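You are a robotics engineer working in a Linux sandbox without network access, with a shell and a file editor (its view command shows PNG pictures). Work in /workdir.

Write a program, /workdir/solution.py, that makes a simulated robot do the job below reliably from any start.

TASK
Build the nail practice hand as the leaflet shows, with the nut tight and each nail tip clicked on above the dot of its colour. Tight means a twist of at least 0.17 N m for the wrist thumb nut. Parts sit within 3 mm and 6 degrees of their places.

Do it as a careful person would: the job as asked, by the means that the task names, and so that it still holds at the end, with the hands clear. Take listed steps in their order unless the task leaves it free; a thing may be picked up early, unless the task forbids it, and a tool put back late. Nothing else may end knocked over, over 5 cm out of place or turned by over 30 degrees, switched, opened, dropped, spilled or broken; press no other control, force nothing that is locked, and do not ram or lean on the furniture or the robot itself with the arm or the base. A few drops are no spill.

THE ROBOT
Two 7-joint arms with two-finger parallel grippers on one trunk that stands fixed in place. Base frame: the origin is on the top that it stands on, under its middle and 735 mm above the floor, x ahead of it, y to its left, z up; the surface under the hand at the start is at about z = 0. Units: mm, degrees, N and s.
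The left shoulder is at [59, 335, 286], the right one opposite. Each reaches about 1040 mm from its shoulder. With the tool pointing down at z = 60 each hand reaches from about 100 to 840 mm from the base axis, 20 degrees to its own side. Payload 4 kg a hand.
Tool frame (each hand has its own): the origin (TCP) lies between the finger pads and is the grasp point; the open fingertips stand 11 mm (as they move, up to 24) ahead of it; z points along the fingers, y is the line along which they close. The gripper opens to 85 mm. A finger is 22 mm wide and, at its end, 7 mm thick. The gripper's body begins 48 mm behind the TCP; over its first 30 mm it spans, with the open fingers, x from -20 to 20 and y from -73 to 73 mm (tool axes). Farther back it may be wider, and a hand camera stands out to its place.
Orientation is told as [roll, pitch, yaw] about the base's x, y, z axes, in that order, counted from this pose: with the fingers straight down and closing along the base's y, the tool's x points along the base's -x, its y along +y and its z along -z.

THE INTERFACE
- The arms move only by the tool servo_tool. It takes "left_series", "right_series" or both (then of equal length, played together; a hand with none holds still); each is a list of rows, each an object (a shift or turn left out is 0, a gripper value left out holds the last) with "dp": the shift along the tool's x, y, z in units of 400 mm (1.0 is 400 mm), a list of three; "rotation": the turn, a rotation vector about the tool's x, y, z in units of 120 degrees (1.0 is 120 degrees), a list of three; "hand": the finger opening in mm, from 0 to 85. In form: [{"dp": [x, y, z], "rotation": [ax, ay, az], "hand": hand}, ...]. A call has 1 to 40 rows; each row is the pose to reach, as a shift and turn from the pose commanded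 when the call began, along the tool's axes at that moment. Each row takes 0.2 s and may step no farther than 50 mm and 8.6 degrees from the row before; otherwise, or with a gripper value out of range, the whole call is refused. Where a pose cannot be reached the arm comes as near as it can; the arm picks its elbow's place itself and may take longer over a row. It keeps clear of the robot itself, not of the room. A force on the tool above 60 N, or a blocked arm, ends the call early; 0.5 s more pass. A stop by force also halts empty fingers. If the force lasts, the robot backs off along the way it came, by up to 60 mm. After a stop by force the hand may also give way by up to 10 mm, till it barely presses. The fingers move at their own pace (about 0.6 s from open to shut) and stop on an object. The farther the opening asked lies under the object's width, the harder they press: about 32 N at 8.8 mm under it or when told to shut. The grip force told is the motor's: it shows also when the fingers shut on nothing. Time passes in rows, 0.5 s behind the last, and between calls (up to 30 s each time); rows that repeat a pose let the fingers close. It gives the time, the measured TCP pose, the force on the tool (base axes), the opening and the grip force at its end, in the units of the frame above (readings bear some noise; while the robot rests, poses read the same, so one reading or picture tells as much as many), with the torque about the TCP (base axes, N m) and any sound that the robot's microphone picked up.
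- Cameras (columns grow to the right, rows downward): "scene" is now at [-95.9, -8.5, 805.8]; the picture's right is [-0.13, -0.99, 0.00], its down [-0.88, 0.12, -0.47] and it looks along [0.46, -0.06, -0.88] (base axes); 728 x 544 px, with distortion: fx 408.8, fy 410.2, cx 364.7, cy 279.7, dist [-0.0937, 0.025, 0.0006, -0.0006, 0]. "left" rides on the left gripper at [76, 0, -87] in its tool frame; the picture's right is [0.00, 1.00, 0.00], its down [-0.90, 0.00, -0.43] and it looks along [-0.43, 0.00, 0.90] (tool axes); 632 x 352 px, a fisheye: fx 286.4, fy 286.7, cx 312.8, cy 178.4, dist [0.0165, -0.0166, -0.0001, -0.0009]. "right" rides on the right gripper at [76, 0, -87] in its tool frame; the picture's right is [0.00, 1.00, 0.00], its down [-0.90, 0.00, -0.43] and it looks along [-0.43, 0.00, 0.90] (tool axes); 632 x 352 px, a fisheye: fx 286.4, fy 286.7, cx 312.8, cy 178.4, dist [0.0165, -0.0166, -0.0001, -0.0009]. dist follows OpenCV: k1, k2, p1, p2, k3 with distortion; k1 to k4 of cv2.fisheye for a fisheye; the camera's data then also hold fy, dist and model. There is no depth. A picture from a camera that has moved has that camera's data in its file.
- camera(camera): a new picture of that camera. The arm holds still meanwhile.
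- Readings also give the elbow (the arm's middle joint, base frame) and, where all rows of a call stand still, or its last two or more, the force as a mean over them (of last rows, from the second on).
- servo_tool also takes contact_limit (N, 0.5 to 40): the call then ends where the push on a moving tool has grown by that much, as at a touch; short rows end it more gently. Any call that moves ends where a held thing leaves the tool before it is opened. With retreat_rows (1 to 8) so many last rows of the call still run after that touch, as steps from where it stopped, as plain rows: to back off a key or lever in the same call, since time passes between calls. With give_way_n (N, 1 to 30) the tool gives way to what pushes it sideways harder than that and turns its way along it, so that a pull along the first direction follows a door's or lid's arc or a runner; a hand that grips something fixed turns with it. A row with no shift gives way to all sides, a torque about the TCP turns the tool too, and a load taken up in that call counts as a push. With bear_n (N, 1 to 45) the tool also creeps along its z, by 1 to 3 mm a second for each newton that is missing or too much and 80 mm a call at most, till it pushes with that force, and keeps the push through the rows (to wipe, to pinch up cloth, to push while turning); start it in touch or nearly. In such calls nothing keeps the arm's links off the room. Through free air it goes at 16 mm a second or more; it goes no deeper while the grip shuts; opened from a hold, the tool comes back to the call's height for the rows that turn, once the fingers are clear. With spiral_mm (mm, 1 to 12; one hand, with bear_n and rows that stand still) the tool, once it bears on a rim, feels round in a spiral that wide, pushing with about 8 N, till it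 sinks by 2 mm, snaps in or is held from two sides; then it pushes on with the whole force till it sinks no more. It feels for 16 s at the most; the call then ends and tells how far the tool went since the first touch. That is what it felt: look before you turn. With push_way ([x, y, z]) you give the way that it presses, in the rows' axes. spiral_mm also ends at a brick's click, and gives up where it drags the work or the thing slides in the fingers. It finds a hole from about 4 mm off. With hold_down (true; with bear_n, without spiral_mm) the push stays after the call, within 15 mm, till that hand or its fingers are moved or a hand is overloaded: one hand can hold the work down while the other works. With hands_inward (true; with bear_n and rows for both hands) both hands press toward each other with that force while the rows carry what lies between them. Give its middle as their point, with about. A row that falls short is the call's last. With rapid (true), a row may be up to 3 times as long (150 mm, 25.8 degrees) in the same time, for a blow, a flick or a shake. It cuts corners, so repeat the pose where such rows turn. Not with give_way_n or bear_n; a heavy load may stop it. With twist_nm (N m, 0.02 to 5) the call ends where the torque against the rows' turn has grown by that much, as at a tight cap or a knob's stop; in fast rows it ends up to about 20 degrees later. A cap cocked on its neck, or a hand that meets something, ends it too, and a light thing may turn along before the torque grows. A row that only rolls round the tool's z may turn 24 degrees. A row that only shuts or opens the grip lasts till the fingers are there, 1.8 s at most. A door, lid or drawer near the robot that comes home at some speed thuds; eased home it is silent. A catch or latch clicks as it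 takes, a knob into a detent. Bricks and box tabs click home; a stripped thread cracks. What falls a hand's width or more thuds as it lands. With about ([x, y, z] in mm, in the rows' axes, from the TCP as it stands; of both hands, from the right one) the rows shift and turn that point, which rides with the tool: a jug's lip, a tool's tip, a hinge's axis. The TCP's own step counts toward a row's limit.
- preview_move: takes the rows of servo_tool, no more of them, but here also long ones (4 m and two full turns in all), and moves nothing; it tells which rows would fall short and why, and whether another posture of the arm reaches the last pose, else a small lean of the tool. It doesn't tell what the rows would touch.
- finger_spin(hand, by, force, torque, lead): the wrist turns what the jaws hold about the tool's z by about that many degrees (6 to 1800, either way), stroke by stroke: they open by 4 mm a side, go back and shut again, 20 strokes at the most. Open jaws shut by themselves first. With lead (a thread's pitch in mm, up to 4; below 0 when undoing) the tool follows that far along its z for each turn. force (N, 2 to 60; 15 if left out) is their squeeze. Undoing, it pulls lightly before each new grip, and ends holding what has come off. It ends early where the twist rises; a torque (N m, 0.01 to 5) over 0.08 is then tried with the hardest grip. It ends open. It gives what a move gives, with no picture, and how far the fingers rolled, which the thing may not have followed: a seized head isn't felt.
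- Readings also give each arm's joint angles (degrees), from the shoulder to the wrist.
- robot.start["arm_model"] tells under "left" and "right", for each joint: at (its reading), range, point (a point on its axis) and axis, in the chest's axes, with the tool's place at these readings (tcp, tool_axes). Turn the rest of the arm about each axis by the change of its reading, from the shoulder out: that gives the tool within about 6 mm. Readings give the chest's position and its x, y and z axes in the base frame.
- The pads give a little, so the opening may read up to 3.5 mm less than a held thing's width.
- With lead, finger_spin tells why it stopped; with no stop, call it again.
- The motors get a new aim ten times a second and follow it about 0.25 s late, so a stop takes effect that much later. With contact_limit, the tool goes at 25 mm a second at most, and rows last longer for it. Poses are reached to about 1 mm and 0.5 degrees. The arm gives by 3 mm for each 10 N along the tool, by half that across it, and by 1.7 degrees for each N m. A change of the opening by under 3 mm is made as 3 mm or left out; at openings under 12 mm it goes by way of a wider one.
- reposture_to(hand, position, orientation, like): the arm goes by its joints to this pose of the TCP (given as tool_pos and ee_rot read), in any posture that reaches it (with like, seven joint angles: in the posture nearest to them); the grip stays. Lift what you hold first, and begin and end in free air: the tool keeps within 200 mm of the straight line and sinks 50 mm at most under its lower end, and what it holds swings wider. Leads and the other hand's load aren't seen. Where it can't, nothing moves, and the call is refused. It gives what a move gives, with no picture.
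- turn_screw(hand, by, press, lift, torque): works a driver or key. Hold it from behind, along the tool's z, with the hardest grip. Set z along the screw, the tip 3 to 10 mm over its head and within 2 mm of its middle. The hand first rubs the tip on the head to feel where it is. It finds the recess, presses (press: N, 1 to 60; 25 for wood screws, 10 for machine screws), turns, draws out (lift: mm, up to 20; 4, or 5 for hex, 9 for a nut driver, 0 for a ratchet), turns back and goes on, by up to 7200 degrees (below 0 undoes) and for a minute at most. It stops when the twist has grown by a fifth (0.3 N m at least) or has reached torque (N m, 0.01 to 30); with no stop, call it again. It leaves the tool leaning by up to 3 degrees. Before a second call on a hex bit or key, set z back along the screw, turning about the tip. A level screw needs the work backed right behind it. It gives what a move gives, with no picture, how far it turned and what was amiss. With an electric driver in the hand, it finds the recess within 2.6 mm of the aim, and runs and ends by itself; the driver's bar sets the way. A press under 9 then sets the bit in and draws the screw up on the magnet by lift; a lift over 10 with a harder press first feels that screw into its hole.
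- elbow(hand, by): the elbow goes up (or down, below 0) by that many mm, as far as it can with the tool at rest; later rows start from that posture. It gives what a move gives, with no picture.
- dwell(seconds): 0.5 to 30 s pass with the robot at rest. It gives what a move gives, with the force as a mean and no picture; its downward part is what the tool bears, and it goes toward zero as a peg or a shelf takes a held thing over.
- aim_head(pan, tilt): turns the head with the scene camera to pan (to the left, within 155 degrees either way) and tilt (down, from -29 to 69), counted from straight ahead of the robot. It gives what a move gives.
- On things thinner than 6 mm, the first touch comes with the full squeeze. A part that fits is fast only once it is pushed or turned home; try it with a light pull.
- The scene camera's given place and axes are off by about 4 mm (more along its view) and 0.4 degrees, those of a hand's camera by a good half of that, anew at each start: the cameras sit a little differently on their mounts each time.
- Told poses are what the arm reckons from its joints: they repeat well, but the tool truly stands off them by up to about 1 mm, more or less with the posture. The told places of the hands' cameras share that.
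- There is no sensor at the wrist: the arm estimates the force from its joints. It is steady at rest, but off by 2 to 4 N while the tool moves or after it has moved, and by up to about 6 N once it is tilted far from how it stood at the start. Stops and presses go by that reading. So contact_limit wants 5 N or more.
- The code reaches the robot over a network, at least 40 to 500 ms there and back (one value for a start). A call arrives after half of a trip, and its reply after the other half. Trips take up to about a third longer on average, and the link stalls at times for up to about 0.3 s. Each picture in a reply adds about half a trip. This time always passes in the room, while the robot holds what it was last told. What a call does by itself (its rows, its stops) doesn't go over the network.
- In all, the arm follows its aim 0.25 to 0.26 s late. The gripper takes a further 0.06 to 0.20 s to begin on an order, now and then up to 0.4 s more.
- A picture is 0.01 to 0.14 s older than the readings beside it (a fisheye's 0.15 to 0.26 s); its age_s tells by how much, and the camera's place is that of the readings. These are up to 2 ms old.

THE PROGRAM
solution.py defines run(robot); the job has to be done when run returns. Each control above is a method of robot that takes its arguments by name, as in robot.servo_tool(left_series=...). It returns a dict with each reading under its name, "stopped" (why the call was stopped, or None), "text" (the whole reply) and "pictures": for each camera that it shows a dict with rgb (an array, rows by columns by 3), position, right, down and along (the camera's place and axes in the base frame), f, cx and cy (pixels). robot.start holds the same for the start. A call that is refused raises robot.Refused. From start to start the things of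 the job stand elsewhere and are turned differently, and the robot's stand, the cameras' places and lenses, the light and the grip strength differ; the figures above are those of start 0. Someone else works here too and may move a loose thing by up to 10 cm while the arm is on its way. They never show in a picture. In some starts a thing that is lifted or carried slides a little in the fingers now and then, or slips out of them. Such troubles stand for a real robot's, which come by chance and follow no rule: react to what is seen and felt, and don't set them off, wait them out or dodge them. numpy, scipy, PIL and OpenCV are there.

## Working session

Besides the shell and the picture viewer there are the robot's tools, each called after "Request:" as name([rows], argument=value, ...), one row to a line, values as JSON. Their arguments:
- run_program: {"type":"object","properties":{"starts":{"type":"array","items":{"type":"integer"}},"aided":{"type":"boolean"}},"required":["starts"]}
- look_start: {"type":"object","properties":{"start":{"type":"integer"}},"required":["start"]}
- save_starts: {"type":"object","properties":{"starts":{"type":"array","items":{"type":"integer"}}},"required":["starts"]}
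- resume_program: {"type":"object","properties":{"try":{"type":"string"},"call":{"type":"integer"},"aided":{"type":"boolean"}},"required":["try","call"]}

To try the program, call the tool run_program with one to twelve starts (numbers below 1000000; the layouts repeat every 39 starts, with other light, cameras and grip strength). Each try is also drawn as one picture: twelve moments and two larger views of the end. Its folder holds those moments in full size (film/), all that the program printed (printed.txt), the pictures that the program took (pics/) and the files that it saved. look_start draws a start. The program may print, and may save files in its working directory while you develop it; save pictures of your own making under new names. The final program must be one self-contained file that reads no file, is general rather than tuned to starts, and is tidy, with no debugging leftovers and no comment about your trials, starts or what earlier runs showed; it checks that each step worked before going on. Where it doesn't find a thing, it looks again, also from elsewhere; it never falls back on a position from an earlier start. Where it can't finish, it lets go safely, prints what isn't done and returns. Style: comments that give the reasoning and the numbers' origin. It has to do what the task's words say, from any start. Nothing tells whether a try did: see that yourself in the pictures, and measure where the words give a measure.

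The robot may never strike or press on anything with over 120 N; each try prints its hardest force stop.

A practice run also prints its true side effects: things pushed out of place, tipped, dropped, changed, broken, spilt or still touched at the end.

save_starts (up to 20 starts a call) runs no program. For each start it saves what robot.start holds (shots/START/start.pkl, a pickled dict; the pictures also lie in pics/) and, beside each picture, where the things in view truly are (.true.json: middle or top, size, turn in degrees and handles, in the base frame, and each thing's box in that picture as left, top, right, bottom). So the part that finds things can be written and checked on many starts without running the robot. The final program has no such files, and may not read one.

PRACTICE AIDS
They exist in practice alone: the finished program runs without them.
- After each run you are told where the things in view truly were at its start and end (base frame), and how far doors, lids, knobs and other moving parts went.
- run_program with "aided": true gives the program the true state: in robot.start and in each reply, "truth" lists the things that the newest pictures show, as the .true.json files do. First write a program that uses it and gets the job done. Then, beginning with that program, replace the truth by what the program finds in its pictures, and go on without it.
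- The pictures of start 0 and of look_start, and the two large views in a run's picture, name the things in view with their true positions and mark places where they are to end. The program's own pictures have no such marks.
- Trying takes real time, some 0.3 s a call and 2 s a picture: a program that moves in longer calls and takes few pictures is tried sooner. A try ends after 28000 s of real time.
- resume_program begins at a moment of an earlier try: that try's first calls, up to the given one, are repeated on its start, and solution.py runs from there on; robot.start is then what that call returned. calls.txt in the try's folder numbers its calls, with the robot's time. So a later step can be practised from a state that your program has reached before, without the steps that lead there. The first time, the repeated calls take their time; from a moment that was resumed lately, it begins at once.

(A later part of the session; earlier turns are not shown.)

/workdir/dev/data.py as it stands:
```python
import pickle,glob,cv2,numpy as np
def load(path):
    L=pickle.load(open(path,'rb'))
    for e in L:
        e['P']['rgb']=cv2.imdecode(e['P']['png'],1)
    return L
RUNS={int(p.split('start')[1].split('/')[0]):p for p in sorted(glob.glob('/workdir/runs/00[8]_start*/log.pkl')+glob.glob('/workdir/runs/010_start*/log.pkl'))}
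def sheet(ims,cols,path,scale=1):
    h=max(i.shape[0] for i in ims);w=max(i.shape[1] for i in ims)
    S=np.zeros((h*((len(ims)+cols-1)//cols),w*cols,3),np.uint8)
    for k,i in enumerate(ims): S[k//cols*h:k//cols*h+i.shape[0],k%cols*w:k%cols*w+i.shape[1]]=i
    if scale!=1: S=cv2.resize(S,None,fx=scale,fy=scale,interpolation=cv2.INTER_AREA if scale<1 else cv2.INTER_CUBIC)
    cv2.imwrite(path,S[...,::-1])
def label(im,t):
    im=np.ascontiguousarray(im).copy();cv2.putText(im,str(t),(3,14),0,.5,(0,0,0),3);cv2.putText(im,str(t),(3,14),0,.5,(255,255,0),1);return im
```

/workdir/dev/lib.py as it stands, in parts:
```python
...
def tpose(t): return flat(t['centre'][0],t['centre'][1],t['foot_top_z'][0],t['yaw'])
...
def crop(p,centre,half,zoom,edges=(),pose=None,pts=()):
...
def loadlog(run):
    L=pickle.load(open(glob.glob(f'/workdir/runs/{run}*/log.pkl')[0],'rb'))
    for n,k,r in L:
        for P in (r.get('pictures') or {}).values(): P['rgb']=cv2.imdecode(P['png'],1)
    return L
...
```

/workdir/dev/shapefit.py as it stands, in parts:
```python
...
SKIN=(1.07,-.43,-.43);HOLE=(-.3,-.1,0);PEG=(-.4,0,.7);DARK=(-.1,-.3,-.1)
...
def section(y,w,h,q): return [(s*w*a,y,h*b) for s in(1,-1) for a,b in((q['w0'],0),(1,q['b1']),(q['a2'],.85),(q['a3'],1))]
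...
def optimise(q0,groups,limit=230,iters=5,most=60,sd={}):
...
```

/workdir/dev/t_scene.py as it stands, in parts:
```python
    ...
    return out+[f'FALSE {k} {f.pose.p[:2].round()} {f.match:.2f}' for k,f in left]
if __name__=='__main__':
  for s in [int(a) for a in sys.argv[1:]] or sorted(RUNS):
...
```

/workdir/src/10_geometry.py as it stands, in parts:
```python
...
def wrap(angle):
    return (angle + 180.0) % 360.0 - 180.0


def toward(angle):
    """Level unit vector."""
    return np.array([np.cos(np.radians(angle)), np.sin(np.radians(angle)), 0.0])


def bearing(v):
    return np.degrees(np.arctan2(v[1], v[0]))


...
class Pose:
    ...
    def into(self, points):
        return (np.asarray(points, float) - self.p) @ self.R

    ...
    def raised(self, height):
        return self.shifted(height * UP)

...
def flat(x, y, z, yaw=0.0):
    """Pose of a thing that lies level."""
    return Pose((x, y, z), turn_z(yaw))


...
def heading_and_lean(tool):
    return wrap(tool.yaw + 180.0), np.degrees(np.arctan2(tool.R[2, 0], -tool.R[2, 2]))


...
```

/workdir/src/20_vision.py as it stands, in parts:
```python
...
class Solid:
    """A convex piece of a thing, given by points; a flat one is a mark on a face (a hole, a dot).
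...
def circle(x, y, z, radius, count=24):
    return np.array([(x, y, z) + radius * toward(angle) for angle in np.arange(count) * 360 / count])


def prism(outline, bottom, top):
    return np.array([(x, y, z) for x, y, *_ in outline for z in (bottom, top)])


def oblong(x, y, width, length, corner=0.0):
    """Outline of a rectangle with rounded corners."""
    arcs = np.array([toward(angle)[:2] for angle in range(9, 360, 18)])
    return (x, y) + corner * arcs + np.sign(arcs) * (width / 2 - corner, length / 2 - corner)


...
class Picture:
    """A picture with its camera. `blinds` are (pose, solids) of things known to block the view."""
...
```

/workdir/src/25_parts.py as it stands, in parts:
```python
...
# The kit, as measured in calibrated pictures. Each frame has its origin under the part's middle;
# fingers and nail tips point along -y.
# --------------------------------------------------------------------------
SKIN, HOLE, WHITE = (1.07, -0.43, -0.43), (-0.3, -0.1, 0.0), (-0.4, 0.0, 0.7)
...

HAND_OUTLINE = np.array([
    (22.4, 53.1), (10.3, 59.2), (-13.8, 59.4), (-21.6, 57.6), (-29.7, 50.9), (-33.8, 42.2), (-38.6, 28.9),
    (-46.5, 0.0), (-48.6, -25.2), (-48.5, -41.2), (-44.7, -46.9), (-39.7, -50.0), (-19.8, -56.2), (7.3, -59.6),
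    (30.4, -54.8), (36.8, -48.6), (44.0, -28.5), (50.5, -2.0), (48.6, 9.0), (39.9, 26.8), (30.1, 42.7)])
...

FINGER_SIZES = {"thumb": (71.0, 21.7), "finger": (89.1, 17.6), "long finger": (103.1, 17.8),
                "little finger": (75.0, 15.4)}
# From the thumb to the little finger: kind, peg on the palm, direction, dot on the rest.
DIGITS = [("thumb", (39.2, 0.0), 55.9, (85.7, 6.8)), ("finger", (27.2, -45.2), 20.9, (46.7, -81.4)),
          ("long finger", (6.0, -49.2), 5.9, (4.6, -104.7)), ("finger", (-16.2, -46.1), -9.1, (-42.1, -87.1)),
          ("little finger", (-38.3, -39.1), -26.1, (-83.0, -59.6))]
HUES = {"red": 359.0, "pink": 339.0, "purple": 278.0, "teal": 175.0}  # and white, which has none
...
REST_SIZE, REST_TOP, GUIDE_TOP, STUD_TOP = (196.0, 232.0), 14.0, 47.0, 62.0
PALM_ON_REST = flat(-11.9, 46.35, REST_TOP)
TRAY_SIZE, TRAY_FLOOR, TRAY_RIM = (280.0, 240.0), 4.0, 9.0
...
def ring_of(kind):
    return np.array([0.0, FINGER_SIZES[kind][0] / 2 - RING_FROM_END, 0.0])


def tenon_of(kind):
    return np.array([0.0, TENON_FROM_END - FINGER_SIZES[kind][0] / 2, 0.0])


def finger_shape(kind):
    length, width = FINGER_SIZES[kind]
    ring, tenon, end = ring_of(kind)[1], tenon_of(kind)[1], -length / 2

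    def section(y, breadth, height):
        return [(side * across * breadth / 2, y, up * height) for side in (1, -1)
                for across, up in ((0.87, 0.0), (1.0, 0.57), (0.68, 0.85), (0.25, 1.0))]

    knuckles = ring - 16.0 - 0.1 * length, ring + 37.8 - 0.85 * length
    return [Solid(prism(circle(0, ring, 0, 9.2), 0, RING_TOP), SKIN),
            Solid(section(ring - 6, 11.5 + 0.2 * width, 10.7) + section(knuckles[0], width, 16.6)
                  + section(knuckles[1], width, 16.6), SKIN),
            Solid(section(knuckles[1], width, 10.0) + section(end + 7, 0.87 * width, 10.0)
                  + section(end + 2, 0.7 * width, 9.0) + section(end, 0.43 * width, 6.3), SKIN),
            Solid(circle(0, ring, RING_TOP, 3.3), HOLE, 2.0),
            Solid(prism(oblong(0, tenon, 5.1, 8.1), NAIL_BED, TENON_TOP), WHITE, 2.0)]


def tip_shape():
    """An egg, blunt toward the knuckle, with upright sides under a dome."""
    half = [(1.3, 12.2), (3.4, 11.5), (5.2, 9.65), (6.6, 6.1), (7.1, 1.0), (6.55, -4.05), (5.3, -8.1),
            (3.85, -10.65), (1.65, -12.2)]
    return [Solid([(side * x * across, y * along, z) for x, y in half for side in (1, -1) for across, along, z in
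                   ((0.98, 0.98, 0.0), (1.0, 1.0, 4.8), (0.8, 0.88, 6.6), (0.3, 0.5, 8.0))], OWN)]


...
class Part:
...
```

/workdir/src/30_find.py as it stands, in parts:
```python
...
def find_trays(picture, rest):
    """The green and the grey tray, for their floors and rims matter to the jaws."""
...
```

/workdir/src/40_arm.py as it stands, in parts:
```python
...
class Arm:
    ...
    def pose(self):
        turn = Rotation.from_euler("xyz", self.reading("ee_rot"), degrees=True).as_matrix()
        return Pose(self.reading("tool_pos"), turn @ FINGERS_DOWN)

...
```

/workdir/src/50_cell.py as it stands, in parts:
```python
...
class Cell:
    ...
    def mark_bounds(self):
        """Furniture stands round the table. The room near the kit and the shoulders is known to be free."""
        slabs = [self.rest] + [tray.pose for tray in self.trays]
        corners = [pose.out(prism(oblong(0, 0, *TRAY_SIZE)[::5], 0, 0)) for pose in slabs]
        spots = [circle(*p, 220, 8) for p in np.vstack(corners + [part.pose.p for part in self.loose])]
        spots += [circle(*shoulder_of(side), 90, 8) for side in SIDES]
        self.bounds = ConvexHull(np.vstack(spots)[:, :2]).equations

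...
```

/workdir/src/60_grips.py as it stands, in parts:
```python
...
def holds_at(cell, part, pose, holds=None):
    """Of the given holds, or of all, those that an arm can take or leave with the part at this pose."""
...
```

View /workdir/tmp/a.png

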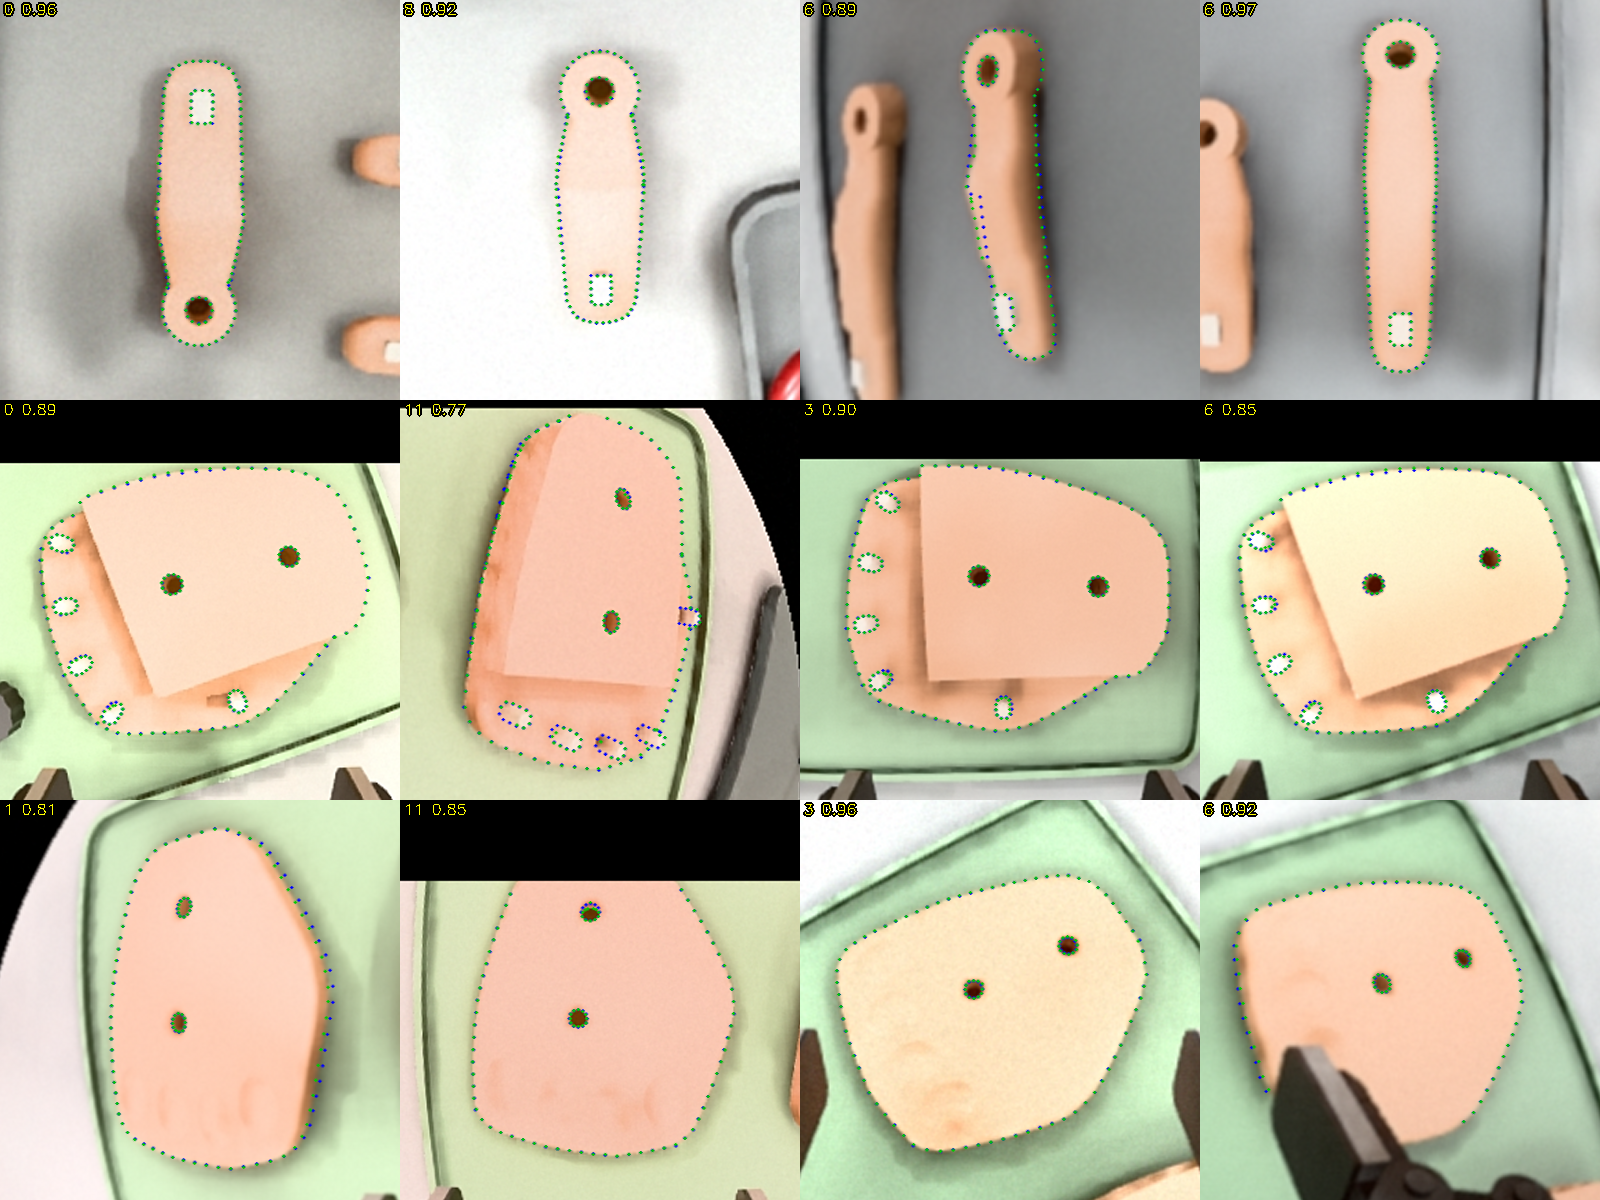

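```bash
cd /workdir; cat dev/x2.py; grep -n "tip" -A8 runs/013_start10/printed.txt | tail -70
```

```text
def run(robot):
    cell=setup(robot);arm=cell.arms[0];arm.mount=np.array([2.6,.4,-.7,-.3,.1,-.1])
    def locate(part,grip,o,lean=0,h=90):
        pics=two_views(cell,arm,(part.pose*grip.tool(h,lean)).raised(40),part.pose.out(points_of(part.kind)),o)
        found=cell.measure(pics,part.kind,part.pose,level_spread(8,height=1.0),reach=12,but=part)
        found=cell.measure(pics,part.kind,found.pose,level_spread(4,height=1.0),but=part);part.pose=flat(*found.pose.p[:2],4.,found.pose.yaw)
        print(part.kind,show(found.pose),round(found.match,2),tru(part.kind,part.pose.p))
        return part.pose*grip.tool(h,lean)
    part=[p for p in cell.loose if p.kind=='back'][0]
    tool=locate(part,Grip((0,10),0,60,14,24,30),60)
    arm.line(tool,rest=2);f0=arm.reading('contact_force');print('free',f0)
    arm.line(tool.raised(-10),contact_limit=6);print('touch z',arm.pose.p[2]-fingertip_reach(60))
    arm.line(arm.aim.raised(-4),pressing=True,rest=3);print('pressed',arm.reading('contact_force'))
    for k in range(3):
        arm.line(arm.aim.nudged(np.array([0,0,0,0,0,(10,-20,10)[k]])),pressing=True,rest=2);cell.photo(arm);print('turn',arm.pose.yaw,arm.reading('contact_force'),arm.reading('ft_torque'),tru('back',part.pose.p))
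    d=part.pose.R@[0,-1,0]
    for k,n in enumerate((6,20,40,15,6,6,6)):
        arm.line(arm.aim.shifted(n*d),step=3,pressing=True,rest=3);f=arm.reading('contact_force');cell.photo(arm)
        print(arm.pose.p,f,round(np.hypot(*f[:2])/f[2],2),tru('back',part.pose.p)[:2],tru('palm parts tray',part.pose.p))
    arm.line(arm.pose.raised(40),pressing=True)
    t=tru('back',part.pose.p);part.pose=flat(*t[0][:2],4,t[1])
    grip=Grip((-1.,35.),5.5,80,1.5,9,30)
    tool=locate(part,grip,85,0,90)
    back=part.pose.R@[0,12,0]
    arm.line(tool.shifted(back).raised(14));arm.line(tool.shifted(back));arm.set_jaws(80);arm.line(tool.shifted(-back*.3),step=2,rest=2,pressing=True)
    cell.photo(arm);print('wedged',arm.opening,arm.reading('gripper_force'),arm.reading('contact_force'),tru('back',part.pose.p),tru('palm parts tray',part.pose.p))
    for o in (77,74,70):
        arm.follow([arm.aim]*2,opening=o,pressing=True);print(arm.opening,arm.reading('gripper_force'),arm.reading('contact_force'))
        for j in range(3): cell.call('dwell',seconds=.5);print('   ',arm.opening,arm.reading('gripper_force'),arm.reading('contact_force'))
        cell.photo(arm);print(tru('back',part.pose.p),tru('palm parts tray',part.pose.p))
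        if arm.reading('gripper_force')>12:
            arm.line(arm.aim.shifted(back),step=2,pressing=True,rest=3);cell.photo(arm);print('backed',arm.opening,arm.reading('gripper_force'),tru('back',part.pose.p));break
    arm.set_jaws(85);arm.line(arm.aim.raised(40))
114:NO HOLD red tip
115:pick white tip right (np.float64(36.0), np.float64(0.0)) [274.1 -67.    4.6] yaw -54.0 tilt 0.0 match 0.88 scatter 0.43 ([274.0, -68.0, 8.0], -54.0, 0, [4.0, 12.0])
116-None off [-0.2 -0.8  0.3  0.1 -0.2  0.1]
117-grip 14.0 35.2 [ 0.2 -0.4  1.9]
118- moved by grip [ 0.9 -0.5  0.  -0.   0.   1.7] 0.68 0.50
119-None
120- in hand [-1.  -0.4 -0. ] [ 0.  -0.3  0. ] 0.35 0.51 14.0 [275.3 -66.4  44.3] yaw -52.3 tilt 0.3 ([274.0, -68.0, 48.0], -54.0, 0, [44.0, 52.0])
121- in hand [-2.   0.5 -0. ] [ 0.  -0.1 -0.1] 0.42 0.53 14.0 [215.8 160.4  69.9] yaw -69.5 tilt 0.1 ([213.0, 160.0, 73.0], -71.0, 0, [69.0, 77.0])
122- rest [276.2 202.5   0.1] yaw -90.2 tilt 0.0 0.84 0.52 ([276.0, 202.0, 31.0], -90.0, 0, [0.0, 62.0])
123- base finger [ 1.4 -0.2  0.3 -0.   0.  -0.3] 0.78 0.52
--
132:NO HOLD pink tip
133:pick purple tip right (np.float64(31.99999999999997), np.float64(-10.0)) [ 267.9 -257.5   -0.2] yaw -58.3 tilt 0.0 match 0.98 scatter 0.21 ([267.0, -258.0, 4.0], -58.0, 0, [0.0, 8.0])
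134-None off [-0.  -0.   0.8 -0.1  0.2  0.2]
135-grip 14.0 34.8 [ 1.5 -0.4  3.5]
136- moved by grip [ 0.2 -0.6 -0.   0.  -0.   0.3] 0.98 0.50
137-None
138- in hand [ 0.  -0.3 -0. ] [0.  0.2 0.2] 0.97 0.50 14.0 [ 268.1 -257.6   39.5] yaw -57.8 tilt 0.2 ([267.0, -258.0, 44.0], -58.0, 0, [40.0, 48.0])
139- in hand [ 0.2 -0.7 -0. ] [0.1 0.6 0. ] 0.97 0.53 14.0 [205.4 243.3  69.7] yaw -99.4 tilt 0.7 ([205.0, 243.0, 74.0], -100.0, 0, [70.0, 78.0])
140- rest [276.5 202.5  -0.6] yaw -90.2 tilt 0.0 0.77 0.40 ([276.0, 202.0, 31.0], -90.0, 0, [0.0, 62.0])
141- base finger [-1.8  1.1  0.8  0.   0.  -0.5] 0.75 0.61
--
152:pick teal tip left (np.float64(130.0), np.float64(-20.0)) [ 198.3 -222.7   -0.5] yaw 40.3 tilt 0.0 match 0.92 scatter 0.38 ([198.0, -223.0, 4.0], 40.0, 0, [0.0, 8.0])
153-None off [-0.5 -1.2  3.4 -0.  -0.   0. ]
154-grip 13.7 34.8 [-1.1  0.6  3.5]
155- moved by grip [ 0.2 -0.8 -0.   0.   0.   1.9] 0.80 0.63
156-None
157- in hand [-0.3  0.2 -0. ] [-0.   1.8 -0.4] 0.90 0.66 13.7 [ 199.4 -222.2   38. ] yaw 41.9 tilt 1.8 ([199.0, -223.0, 42.0], 40.0, 0, [38.0, 46.0])
158- in hand [-0.7  0.7 -0.1] [-0.1  1.4 -0.2] 0.91 0.74 13.7 [231.9 277.2  69.3] yaw -116.6 tilt 1.4 ([232.0, 279.0, 74.0], -119.0, 0, [70.0, 78.0])
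159- rest [276.  200.6  -0.6] yaw -90.5 tilt 0.0 0.86 0.36 ([276.0, 202.0, 31.0], -90.0, 0, [0.0, 62.0])
160- base little finger [-1.   1.   0.7  0.   0.  -0.7] 0.84 0.51
```

```bash
cd /workdir/dev; cat > sf6.py <<'EOF'
from shapefit import *
def finger2(q,L,W):
    r=L/2-q['ring'];k=W/2;t=-L/2
    y1=r-q['k1']-q['k1L']*(L-89);y2=r-q['k2']-q['k2L']*(L-89)
    return [(prism(circle(0,r,0,q['R']),0,q['hr']),SKIN,1),
      (section(r-6,q['wn']+q['wnW']*(W-18),q['hn'],q)+section(y1,k*q['w1'],q['h1'],q)+section(y2,k*q['w2'],q['h2'],q)+section(t+18,k*q['ws'],q['hs'],q),SKIN,1),
      (section(t+18,k*q['ws'],q['hb'],q)+section(t+7,k*q['w3'],q['hb'],q)+section(t+2,k*q['w4'],q['h4'],q)+section(t,k*q['w5'],q['h5'],q),SKIN,1),
      (circle(0,r,q['hr'],q['hole']),HOLE,2),(prism(oblong(0,-L/2+q['ty'],q['tw'],q['tl']),q['hb'],q['th']),PEG,2)]
QF={'ring': 8.12, 'R': 9.22, 'hr': 9.83, 'hole': 3.3, 'k1': 25.28, 'k1L': 0.11, 'k2': 38.39, 'k2L': 0.83, 'wn': 7.53, 'wnW': 0.1, 'hn': 10.62, 'w1': 1.0, 'h1': 16.04, 'w2': 0.98, 'h2': 16.0, 'hb': 10.5, 'w3': 0.86, 'w4': 0.69, 'h4': 9.08, 'w5': 0.43, 'h5': 6.33, 'w0': 0.87, 'b1': 0.58, 'a2': 0.71, 'a3': 0.28, 'ty': 12.66, 'tw': 5.11, 'tl': 8.08, 'th': 11.95, 'W0': 21.87, 'W1': 15.54, 'W2': 17.76, 'W3': 17.9, 'L0': 71.05, 'L1': 75.02, 'L2': 89.17, 'L3': 103.11,'ws':.93,'hs':11.5}
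G=[(n,(lambda q,i=i:finger2(q,q[f'L{i}'],q[f'W{i}']))) for i,n in enumerate(['practice thumb','practice little finger','practice finger','practice long finger'])]
q,V=optimise(QF,G,limit=260,most=70,iters=6,sd={'w1':.001,'L0':.3,'L1':.3,'L2':.3,'L3':.3,'h1':.01,'h2':.3,'k2':5,'k1':5})
print('dz',np.median([v[3].pose.p[2]-v[2].p[2] for v in V if v[3].match>.5]))
V=[v for v in V if v[3].seen>.8 and v[3].match>.6];V.sort(key=lambda v:-abs(v[2].into(v[1].camera.p)[0])/np.linalg.norm(v[2].into(v[1].camera.p)))
sheet([label(crop(v[1],v[3].pose.p+[0,0,8],50,500,v[3].edges,v[3].pose),f'{v[4]} {v[3].match:.2f}') for v in V[:12:2]],3,'../tmp/a.png')
EOF
time python sf6.py
```

```text
0 123 196 median miss 0.275 match 0.91
1 123 196 median miss 0.265 match 0.92
2 123 196 median miss 0.253 match 0.92
3 122 196 median miss 0.254 match 0.92
4 122 196 median miss 0.257 match 0.92
5 122 196 median miss 0.257 match 0.92
{'ring': 8.21, 'R': 9.25, 'hr': 9.73, 'hole': 3.3, 'k1': 25.83, 'k1L': 0.15, 'k2': 35.7, 'k2L': 0.56, 'wn': 7.58, 'wnW': 0.08, 'hn': 10.12, 'w1': 1.0, 'h1': 16.04, 'w2': 0.97, 'h2': 16.37, 'hb': 11.31, 'w3': 0.86, 'w4': 0.7, 'h4': 8.77, 'w5': 0.43, 'h5': 6.28, 'w0': 0.88, 'b1': 0.59, 'a2': 0.72, 'a3': 0.24, 'ty': 12.68, 'tw': 5.08, 'tl': 8.1, 'th': 11.8, 'W0': 21.63, 'W1': 15.46, 'W2': 17.74, 'W3': 17.8, 'L0': 71.19, 'L1': 75.18, 'L2': 89.29, 'L3': 103.42, 'ws': 0.91, 'hs': 11.16}
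sd>.15 {'k1': 0.34, 'k2': 0.74, 'hn': 0.23, 'h2': 0.19, 'h4': 0.21, 'h5': 0.24, 'hs': 0.2}
dz 0.26206081650177326
real	0m26.349s
user	0m25.845s
sys	0m0.409s
```

View /workdir/tmp/a.png

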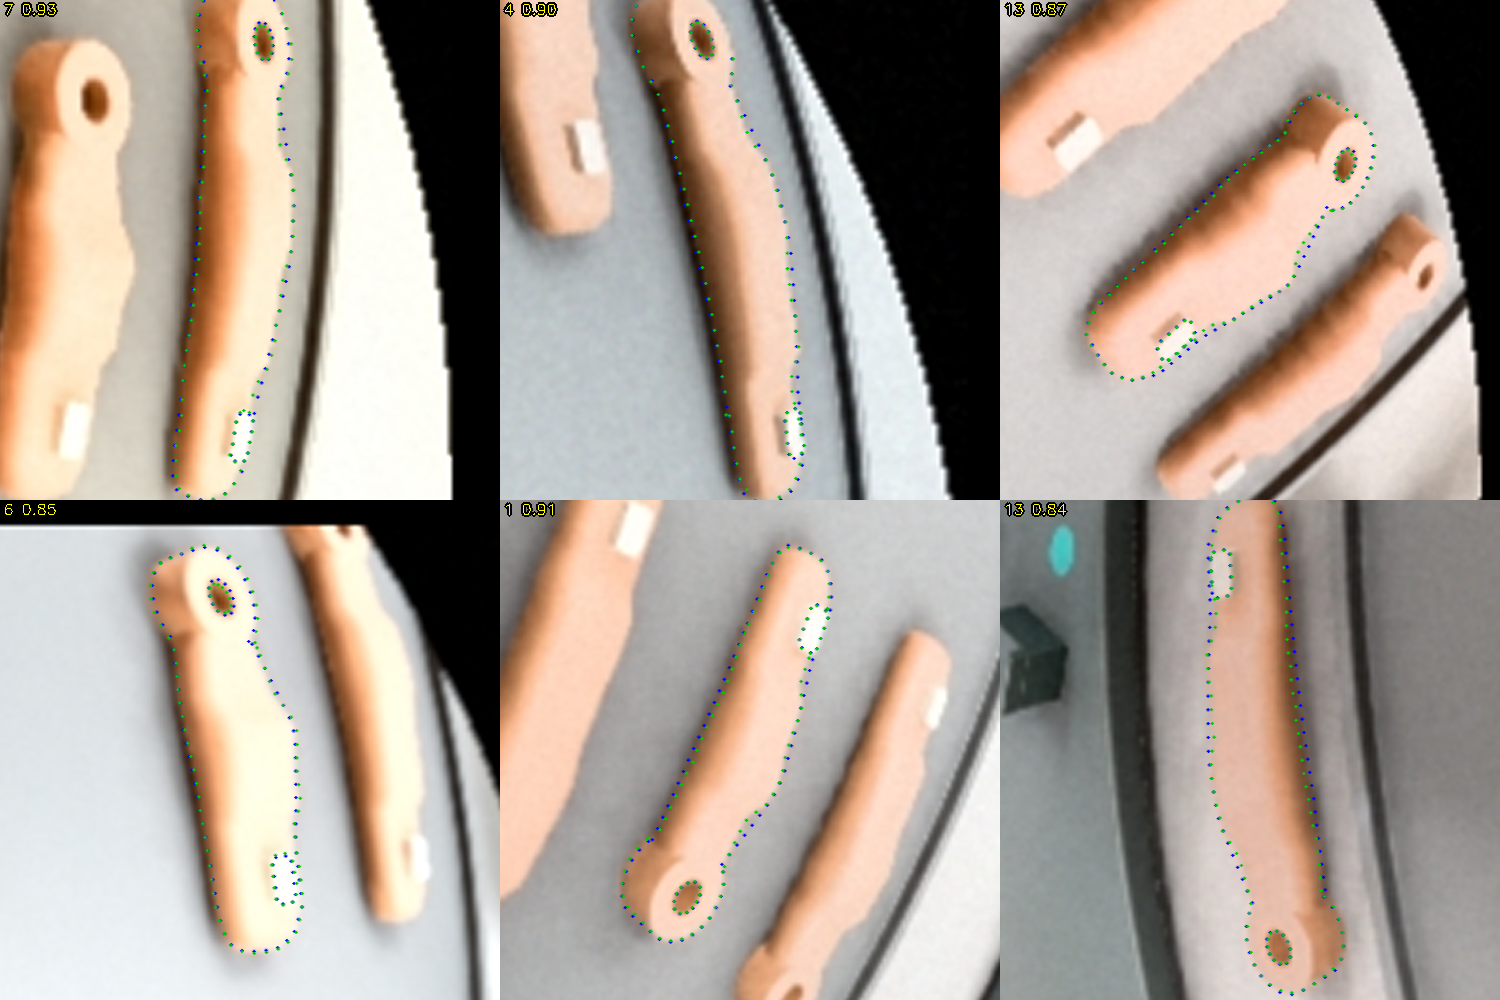

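```bash
cd /workdir; python - <<'EOF'
import numpy as np,re
P=np.array([[-14.0, 59.1], [-21.7, 57.3], [-29.7, 50.4], [-33.9, 41.8], [-38.4, 28.6], [-45.5, 0.0], [-48.0, -24.7], [-48.0, -40.6], [-44.4, -46.4], [-39.9, -49.9], [-19.9, -55.7], [7.0, -59.0], [29.9, -54.3], [36.0, -48.0], [43.1, -28.1], [49.5, -2.0], [47.6, 8.9], [39.0, 26.3], [29.4, 42.2], [21.9, 52.8], [10.0, 58.9]])
B=np.array([[-13.9, 58.6], [-21.6, 56.8], [-29.5, 50.1], [-33.6, 41.5], [-38.2, 28.4], [-46.0, 0.0], [-48.2, -24.8], [-48.1, -40.7], [-44.5, -46.5], [-39.6, -49.5], [-19.9, -55.7], [7.0, -59.1], [30.0, -54.5], [36.3, -48.4], [43.6, -28.4], [50.1, -2.0], [48.3, 9.0], [39.4, 26.6], [29.6, 42.4], [21.8, 52.5], [9.9, 58.6]])
O=((P+B-(0.3,-0.1))/2*1.003).round(1);O=np.roll(O,2,0);print([tuple(map(float,o)) for o in O])
s=open('src/25_parts.py').read()
a=s.index('HAND_OUTLINE = ');b=s.index('FINGER_SIZES = ')
pts=[f'({x}, {y})' for x,y in O]
s=s[:a]+'HAND_OUTLINE = np.array([\n    '+',\n    '.join(', '.join(pts[k:k+7]) for k in (0,7,14))+'''])
BLOCK_OUTLINE = np.vstack([HAND_OUTLINE[:8], [(-48.6, -25.8), (26.9, -25.8), (26.9, 46.6)]])
PIN_HOLES = np.array([(-8.2, -6.8), (-4.2, 33.1)])  # in palm and back alike; the second takes the stud
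LEDGE, BLOCK_TOP, BACK_TOP = 12.0, 24.0, 12.0  # the fingers lie on the palm's ledge, the back on its block
PEG_TOP, RING_TOP, NAIL_BED, TENON_TOP = 23.5, 10.0, 10.5, 12.0
RING_FROM_END, TENON_FROM_END, SOCKET = 8.2, 12.6, 4.0  # the socket lies off the tip's middle, to its blunt end

'''+s[b:]
s=s.replace('''DIGITS = [("thumb", (39.2, 0.0), 55.9, (85.7, 6.8)), ("finger", (27.2, -45.2), 20.9, (46.7, -81.4)),
          ("long finger", (6.0, -49.2), 5.9, (4.6, -104.7)), ("finger", (-16.2, -46.1), -9.1, (-42.1, -87.1)),
          ("little finger", (-38.3, -39.1), -26.1, (-83.0, -59.6))]''','''DIGITS = [("thumb", (38.7, 0.1), 55.9, (85.7, 6.8)), ("finger", (26.7, -44.9), 20.9, (46.7, -81.4)),
          ("long finger", (5.7, -48.9), 5.9, (4.6, -104.7)), ("finger", (-16.3, -45.9), -9.1, (-42.1, -87.1)),
          ("little finger", (-38.3, -38.8), -26.1, (-83.0, -59.6))]''')
s=s.replace('PALM_ON_REST = flat(-11.9, 46.35, REST_TOP)','PALM_ON_REST = flat(-11.7, 46.5, REST_TOP)')
a=s.index('    knuckles = ');b=s.index('def tip_shape')
s=s[:a]+'''    knuckles = ring - 12.5 - 0.15 * length, ring + 14.2 - 0.56 * length
    return [Solid(prism(circle(0, ring, 0, 9.2), 0, RING_TOP), SKIN),
            Solid(section(ring - 6, 12.3 + 0.16 * width, 10.3) + section(knuckles[0], width, 16.3)
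                  + section(knuckles[1], 0.98 * width, 16.5) + section(end + 18, 0.91 * width, 11.3), SKIN),
            Solid(section(end + 18, 0.91 * width, 11.0) + section(end + 7, 0.86 * width, NAIL_BED)
                  + section(end + 2, 0.7 * width, 9.0) + section(end, 0.43 * width, 6.5), SKIN),
            Solid(circle(0, ring, RING_TOP, 3.3), HOLE, 2.0),
            Solid(prism(oblong(0, tenon, 5.1, 8.1), TENON_TOP - 0.5, TENON_TOP), WHITE, 2.0)]


'''+s[b:]
open('src/25_parts.py','w').write(s)
EOF
sed -n 8,25p src/25_parts.py; for n in 0 2 3 6 13 15 17 18 23 24 25 1 4 5 7 8 9 10 11 12 14 16 19 20 21 22; do python - $n <<'EOF'
import json,glob,sys
n=sys.argv[1];T={}
for f in glob.glob(f'/workdir/shots/{n}/pics/*.true.json'):
    j=json.load(open(f))
    for t in (j if isinstance(j,list) else j['things']): T[t['name']]=t
print(n,*[f"{k.split()[-2][:4] if k.endswith(('piece','tray')) else k.split()[-1][:4]}{'T' if 'tray' in k else ''}({T[k]['centre'][0]:.0f},{T[k]['centre'][1]:.0f},{T[k]['yaw']:.0f})" for k in ('practice hand rest','palm parts tray','palm piece','hand back piece','wrist thumb nut','finger parts tray','practice hand leaflet') if k in T])
EOF
done
```

```text
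[(21.8, 52.9), (9.8, 59.0), (-14.1, 59.1), (-21.9, 57.3), (-29.8, 50.5), (-34.0, 41.8), (-38.6, 28.6), (-46.0, 0.1), (-48.4, -24.8), (-48.3, -40.7), (-44.7, -46.5), (-40.0, -49.8), (-20.1, -55.8), (6.9, -59.2), (29.9, -54.5), (36.1, -48.3), (43.3, -28.3), (49.8, -2.0), (47.9, 9.0), (39.2, 26.6), (29.4, 42.5)]
DARK, GREEN = (-0.1, -0.3, -0.1), (-0.6, 1.0, -0.4)

HAND_OUTLINE = np.array([
    (21.8, 52.9), (9.8, 59.0), (-14.1, 59.1), (-21.9, 57.3), (-29.8, 50.5), (-34.0, 41.8), (-38.6, 28.6),
    (-46.0, 0.1), (-48.4, -24.8), (-48.3, -40.7), (-44.7, -46.5), (-40.0, -49.8), (-20.1, -55.8), (6.9, -59.2),
    (29.9, -54.5), (36.1, -48.3), (43.3, -28.3), (49.8, -2.0), (47.9, 9.0), (39.2, 26.6), (29.4, 42.5)])
BLOCK_OUTLINE = np.vstack([HAND_OUTLINE[:8], [(-48.6, -25.8), (26.9, -25.8), (26.9, 46.6)]])
PIN_HOLES = np.array([(-8.2, -6.8), (-4.2, 33.1)])  # in palm and back alike; the second takes the stud
LEDGE, BLOCK_TOP, BACK_TOP = 12.0, 24.0, 12.0  # the fingers lie on the palm's ledge, the back on its block
PEG_TOP, RING_TOP, NAIL_BED, TENON_TOP = 23.5, 10.0, 10.5, 12.0
RING_FROM_END, TENON_FROM_END, SOCKET = 8.2, 12.6, 4.0  # the socket lies off the tip's middle, to its blunt end

FINGER_SIZES = {"thumb": (71.0, 21.7), "finger": (89.1, 17.6), "long finger": (103.1, 17.8),
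                "little finger": (75.0, 15.4)}
# From the thumb to the little finger: kind, peg on the palm, direction, dot on the rest.
DIGITS = [("thumb", (38.7, 0.1), 55.9, (85.7, 6.8)), ("finger", (26.7, -44.9), 20.9, (46.7, -81.4)),
          ("long finger", (5.7, -48.9), 5.9, (4.6, -104.7)), ("finger", (-16.3, -45.9), -9.1, (-42.1, -87.1)),
          ("little finger", (-38.3, -38.8), -26.1, (-83.0, -59.6))]
0 rest(547,73,-86) palm(790,-15,170) back(924,-53,19) nut(798,84,-77) partT(265,-35,-180) leaf(499,-314,178)
2 rest(541,28,-1) palm(768,-67,180) back(898,-67,180) nut(759,105,-101) partT(270,-32,-180) leaf(491,-303,178)
3 rest(554,59,4) palm(775,-86,-178) back(905,-82,-178) nut(731,165,-97) partT(265,-35,180) leaf(500,-307,-177)
6 rest(542,34,-171) palm(791,3,170) back(919,-20,170) nut(981,74,-134) partT(265,-35,-180) leaf(462,-307,-179)
13 rest(570,-39,-5) palm(768,-67,-180) back(898,-66,-180) nut(724,242,-107) leaf(495,-305,-177)
15 rest(550,51,164) palm(810,-69,179) back(943,15,-26) nut(749,204,6) leaf(571,-294,-180)
17 rest(541,38,-177) palm(786,18,156) back(902,-60,119) nut(911,76,51) partT(272,-35,178) leaf(538,-306,-176)
18 rest(543,37,-175) palm(822,-67,-161) back(963,-24,-154) nut(781,39,-171) leaf(668,-318,-179)
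23 rest(552,22,179) palm(781,-18,163) back(922,-81,-13) nut(840,70,-17) partT(265,-35,-180) leaf(566,-296,176)
24 rest(538,19,-178) palm(791,-21,163) back(915,-59,163) nut(888,91,-168) partT(265,-35,-180) leaf(573,-310,-179)
25 rest(547,36,180) palm(782,-21,178) back(912,-25,178) nut(800,102,18) partT(265,-35,-180) leaf(552,-310,-179)
1 rest(335,223,-87) palm(419,439,-93) back(425,569,-93) nut(318,626,116) partT(385,-85,-90) leaf(652,290,-91)
4 rest(219,144,-177) palm(312,425,-78) back(286,552,-78) nut(196,495,-24) leaf(551,118,-95)
5 rest(292,207,-84) palm(422,454,-86) back(367,599,75) nut(247,557,157) partT(376,-95,-89) leaf(647,175,-91)
7 rest(303,214,-91) palm(365,436,-100) back(388,564,-100) nut(273,559,-126) partT(385,-85,-90) leaf(645,123,-91)
8 rest(313,226,-89) palm(442,435,-89) back(441,565,-89) nut(240,564,-63) partT(385,-85,-90) leaf(664,217,-91)
9 rest(349,197,-173) palm(329,444,-115) back(384,562,-115) nut(285,591,120) partT(385,-85,-90) leaf(661,175,-87)
10 rest(277,203,-91) palm(366,438,-88) back(361,568,-88) nut(150,364,120) partT(335,-85,-90) leaf(618,205,-91)
11 rest(314,227,-92) palm(379,445,-80) back(357,573,-80) nut(272,373,162) partT(393,-92,-90) leaf(654,145,-89)
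12 rest(386,202,-105) palm(404,458,-75) back(370,584,-75) nut(266,493,-3) partT(385,-85,-90) leaf(652,209,-88)
14 rest(276,204,-80) palm(342,440,-87) back(326,580,10) nut(146,507,-158) leaf(562,201,-91)
16 rest(370,200,96) palm(411,419,-87) back(372,553,-57) nut(307,436,57) partT(385,-85,-90) leaf(647,261,-88)
19 rest(430,205,175) palm(432,444,-86) back(422,574,-86) nut(148,524,-10) partT(385,-85,-90) leaf(654,194,-90)
20 rest(343,200,-79) palm(397,431,-92) back(403,561,-92) nut(307,622,-104) partT(378,-91,-89) leaf(669,217,-90)
21 rest(392,203,-173) palm(380,434,101) back(367,576,75) nut(167,436,79) partT(385,-85,-90) leaf(668,234,-90)
22 rest(315,205,-79) palm(381,437,-101) back(353,584,-36) nut(275,459,44) partT(397,-92,-92) leaf(669,251,-91)
```

```bash
cd /workdir/dev; cat > lay.py <<'EOF'
from lib import *
import json,time
KIND={'palm piece':'palm','hand back piece':'back','wrist thumb nut':'nut','practice thumb':'thumb','practice finger':'finger','practice long finger':'long finger','practice little finger':'little finger',**{c+' nail tip':c+' tip' for c in('red','pink','purple','teal','white')}}
def things(n):
    T=[]
    for f in sorted(glob.glob(f'/workdir/shots/{n}/pics/*.true.json')):
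        j=json.load(open(f))
        for t in (j if isinstance(j,list) else j['things']):
            if not any(t['name']==u['name'] and t['centre']==u['centre'] for u in T): T.append(t)
    if n in RUNS:
        for e in pickle.load(open(RUNS[n],'rb')):
            for t in e['truth']:
                if sum(u['name']==t['name'] for u in T)<(2 if t['name']=='practice finger' else 1) and not any(t['name']==u['name'] and np.linalg.norm(np.subtract(t['centre'],u['centre']))<20 for u in T): T.append(t)
    return T
class Fake:
    def __init__(s,n): s.start=pickle.load(open(f'/workdir/shots/{n}/start.pkl','rb'))
def layout(n):
    cell=Cell(Fake(n));T=things(n);first=lambda k:[tpose(t) for t in T if t['name']==k][0]
    cell.leaflet=first('practice hand leaflet');cell.rest=first('practice hand rest')
    C=pickle.load(open('/workdir/tmp/trays.pkl','rb')) if os.path.exists('/workdir/tmp/trays.pkl') else {}
    if n not in C:
        C[n]=[(t.kind,*t.pose.p[:2],t.pose.yaw) for t in find_trays(Picture(cell.robot.start['pictures']['scene']),cell.rest)];pickle.dump(C,open('/workdir/tmp/trays.pkl','wb'))
    cell.trays=[Part(k,flat(x,y,0,a)) for k,x,y,a in C[n]]
    for tray,name in zip(cell.trays,('palm parts tray','finger parts tray')):
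        if any(t['name']==name for t in T): tray.pose=first(name);tray.true=True
    cell.loose=[Part(KIND[t['name']],tpose(t)) for t in T if t['name'] in KIND];cell.mark_bounds()
    return cell
def seats():
    out=[('palm',PALM_ON_REST)];F={}
    for k in (4,1,0,3,2):
        kind,peg,direction,dot=DIGITS[k];F[k]=PALM_ON_REST*flat(*peg,LEDGE,direction)*flat(*-ring_of(kind));out.append((kind,F[k]))
    out+=[('back',PALM_ON_REST.raised(BLOCK_TOP)),('nut',PALM_ON_REST*flat(*PIN_HOLES[1],BLOCK_TOP+BACK_TOP))]
    return out+[(c+' tip',F[k]*flat(0,tenon_of(DIGITS[k][0])[1]-SOCKET,NAIL_BED)) for k,c in enumerate(('red','white','pink','purple','teal'))]
if __name__=='__main__':
  for n in range(26):
    cell=layout(n);msg=[];t0=time.time()
    for kind,seat in seats():
        c=[p for p in cell.loose if p.kind==kind]
        if not c: msg.append(kind+':?');cell.built.append(Part(kind,seat));continue
        part=c[0]
        if kind!='back':
            H=holds_at(cell,part,part.pose);D=holds_at(cell,part,cell.rest*seat,[h for h in H if h.grip.mounts and (kind!='nut' or abs(heading_and_lean(h.tool)[1])<1)])
            if not H: msg.append(f'{kind}:NONE{part.pose.p[:2].round()}')
            elif not D: msg.append(f'{kind}:stage')
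            elif D[0].cost>9: msg.append(f'{kind}:{D[0].cost:.0f}')
        cell.loose.remove(part);part.pose=seat;cell.built.append(part)
    print(n,[(t.pose.p[:2].round().tolist(),round(t.pose.yaw),hasattr(t,'true')) for t in cell.trays[:1]],msg,round(time.time()-t0,1))
EOF
time python lay.py
cat > _a.py <<'EOF'
from lib import *
O=HAND_OUTLINE
def hit(o,d):
    E=ConvexHull(O).equations;k=E[:,:2]@d>1e-9
    return o+d*np.min(-(E[k,:2]@o+E[k,2])/(E[k,:2]@d))
for a in range(0,180,10):
    row=[]
    for s in (-12,-6,0,6,12):
        u,v=toward(a)[:2],toward(a+90)[:2];dev=[]
        for sg in (1,-1):
            p,q=[hit(np.array([0,-3.])+v*(s+h),sg*u) for h in(-12,12)];dev.append(wrap(bearing(q-p)-a-90))
        row.append('%4.0f %4.0f |'%tuple(dev))
    print(a,*row)
EOF
python _a.py
```

```text
0 [([861.0, 5.0], 170, True)] ['palm:NONE[790. -15.]', 'nut:stage'] 3.1
1 [([390.0, 507.0], -93, True)] ['pink tip:stage'] 3.5
2 [([835.0, -35.0], -180, True)] ['palm:NONE[768. -67.]', 'nut:stage', 'white tip:stage'] 3.0
3 [([841.0, -52.0], -178, True)] ['palm:NONE[775. -86.]', 'teal tip:stage'] 3.3
4 [([268.0, 484.0], -78, True)] ['nut:stage'] 3.0
5 [([386.0, 518.0], -86, True)] ['red tip:stage', 'white tip:stage'] 3.2
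6 [([863.0, 22.0], 170, True)] ['palm:NONE[791.   3.]', 'nut:stage', 'pink tip:stage'] 2.7
7 [([345.0, 507.0], -100, True)] ['teal tip:NONE[ 255. -222.]'] 3.5
8 [([410.0, 501.0], -89, True)] ['red tip:NONE[281.  -7.]', 'white tip:NONE[ 301. -208.]'] 3.1
9 [([328.0, 518.0], -115, True)] ['white tip:NONE[ 281. -164.]', 'purple tip:NONE[ 312. -235.]'] 3.7
10 [([332.0, 504.0], -88, True)] ['nut:stage', 'pink tip:stage', 'teal tip:stage'] 3.1
11 [([337.0, 506.0], -80, True)] ['nut:stage', 'purple tip:NONE[286. -50.]'] 3.4
12 [([356.0, 514.0], -75, True)] ['pink tip:stage'] 3.4
13 [([835.0, -35.0], -180, True)] ['palm:NONE[768. -67.]', 'teal tip:stage'] 3.1
14 [([307.0, 501.0], 94, False)] ['nut:stage', 'red tip:NONE[176. -77.]', 'white tip:stage', 'purple tip:NONE[ 158. -225.]'] 2.9
15 [([874.0, -32.0], -1, False)] ['palm:NONE[810. -69.]', 'purple tip:NONE[118.  59.]'] 3.4
16 [([379.0, 489.0], 93, False)] ['long finger:NONE[ 476. -235.]'] 3.7
17 [([879.0, 16.0], 156, False)] ['nut:stage', 'pink tip:stage', 'purple tip:stage'] 3.0
18 [([888.0, -9.0], 19, False)] ['palm:NONE[822. -67.]', 'nut:stage', 'purple tip:NONE[151.  33.]'] 3.1
19 [([393.0, 509.0], 94, False)] ['nut:stage', 'red tip:stage'] 3.3
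20 [([372.0, 503.0], 88, False)] ['pink tip:stage'] 3.5
21 [([407.0, 508.0], 90, False)] ['nut:stage'] 3.5
22 [([367.0, 514.0], 78, False)] ['red tip:NONE[297. -26.]', 'pink tip:NONE[299.  27.]'] 3.6
23 [([855.0, 6.0], 164, False)] ['nut:stage', 'white tip:NONE[118.  91.]', 'pink tip:NONE[160.  64.]'] 3.1
24 [([867.0, -2.0], 163, False)] ['palm:10', 'nut:stage', 'teal tip:stage'] 3.3
25 [([851.0, 8.0], 178, False)] ['palm:NONE[782. -21.]', 'nut:stage', 'pink tip:NONE[354.  67.]'] 3.3
0  -14   -5 |   -9   -7 |   -3   -9 |    7  -11 |   18  -13 |
10  -17  -13 |   -9  -14 |    1  -16 |   10  -18 |   14  -21 |
20  -16  -14 |   -5  -22 |    2  -24 |    7  -25 |    8  -28 |
30  -11    3 |   -7  -16 |   -2  -28 |   -1  -33 |    0  -34 |
40  -15   22 |  -12    6 |  -10  -15 |   -9  -31 |   -7  -40 |
50  -21   26 |  -20   19 |  -18    9 |  -16  -12 |  -10  -32 |
60  -29   19 |  -27   17 |  -23   14 |  -15    7 |   -6   -7 |
70  -35   13 |  -28   11 |  -20    8 |   -6    6 |    7    2 |
80  -33    9 |  -21    4 |   -5    2 |    2   -0 |    9   -3 |
90  -21    6 |  -10    2 |   -3   -3 |    2   -7 |    8   -9 |
100  -15    7 |   -9   -1 |   -4   -6 |    7  -10 |   24  -15 |
110  -16   20 |   -6    3 |    8   -6 |   25  -13 |   39  -18 |
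120   -7   32 |   11   19 |   25    3 |   34  -11 |   40  -20 |
130   11   32 |   21   26 |   29   18 |   32    2 |   34  -14 |
140   16   24 |   20   23 |   23   21 |   24   14 |   25    1 |
150   12   16 |   14   15 |   15   13 |   15   12 |   17    7 |
160    4   13 |    5    6 |    5    5 |    7    4 |   10    2 |
170   -5   14 |   -4    5 |   -2   -1 |    0   -4 |    3   -6 |
real	2m41.267s
user	2m45.448s
sys	0m2.715s
```

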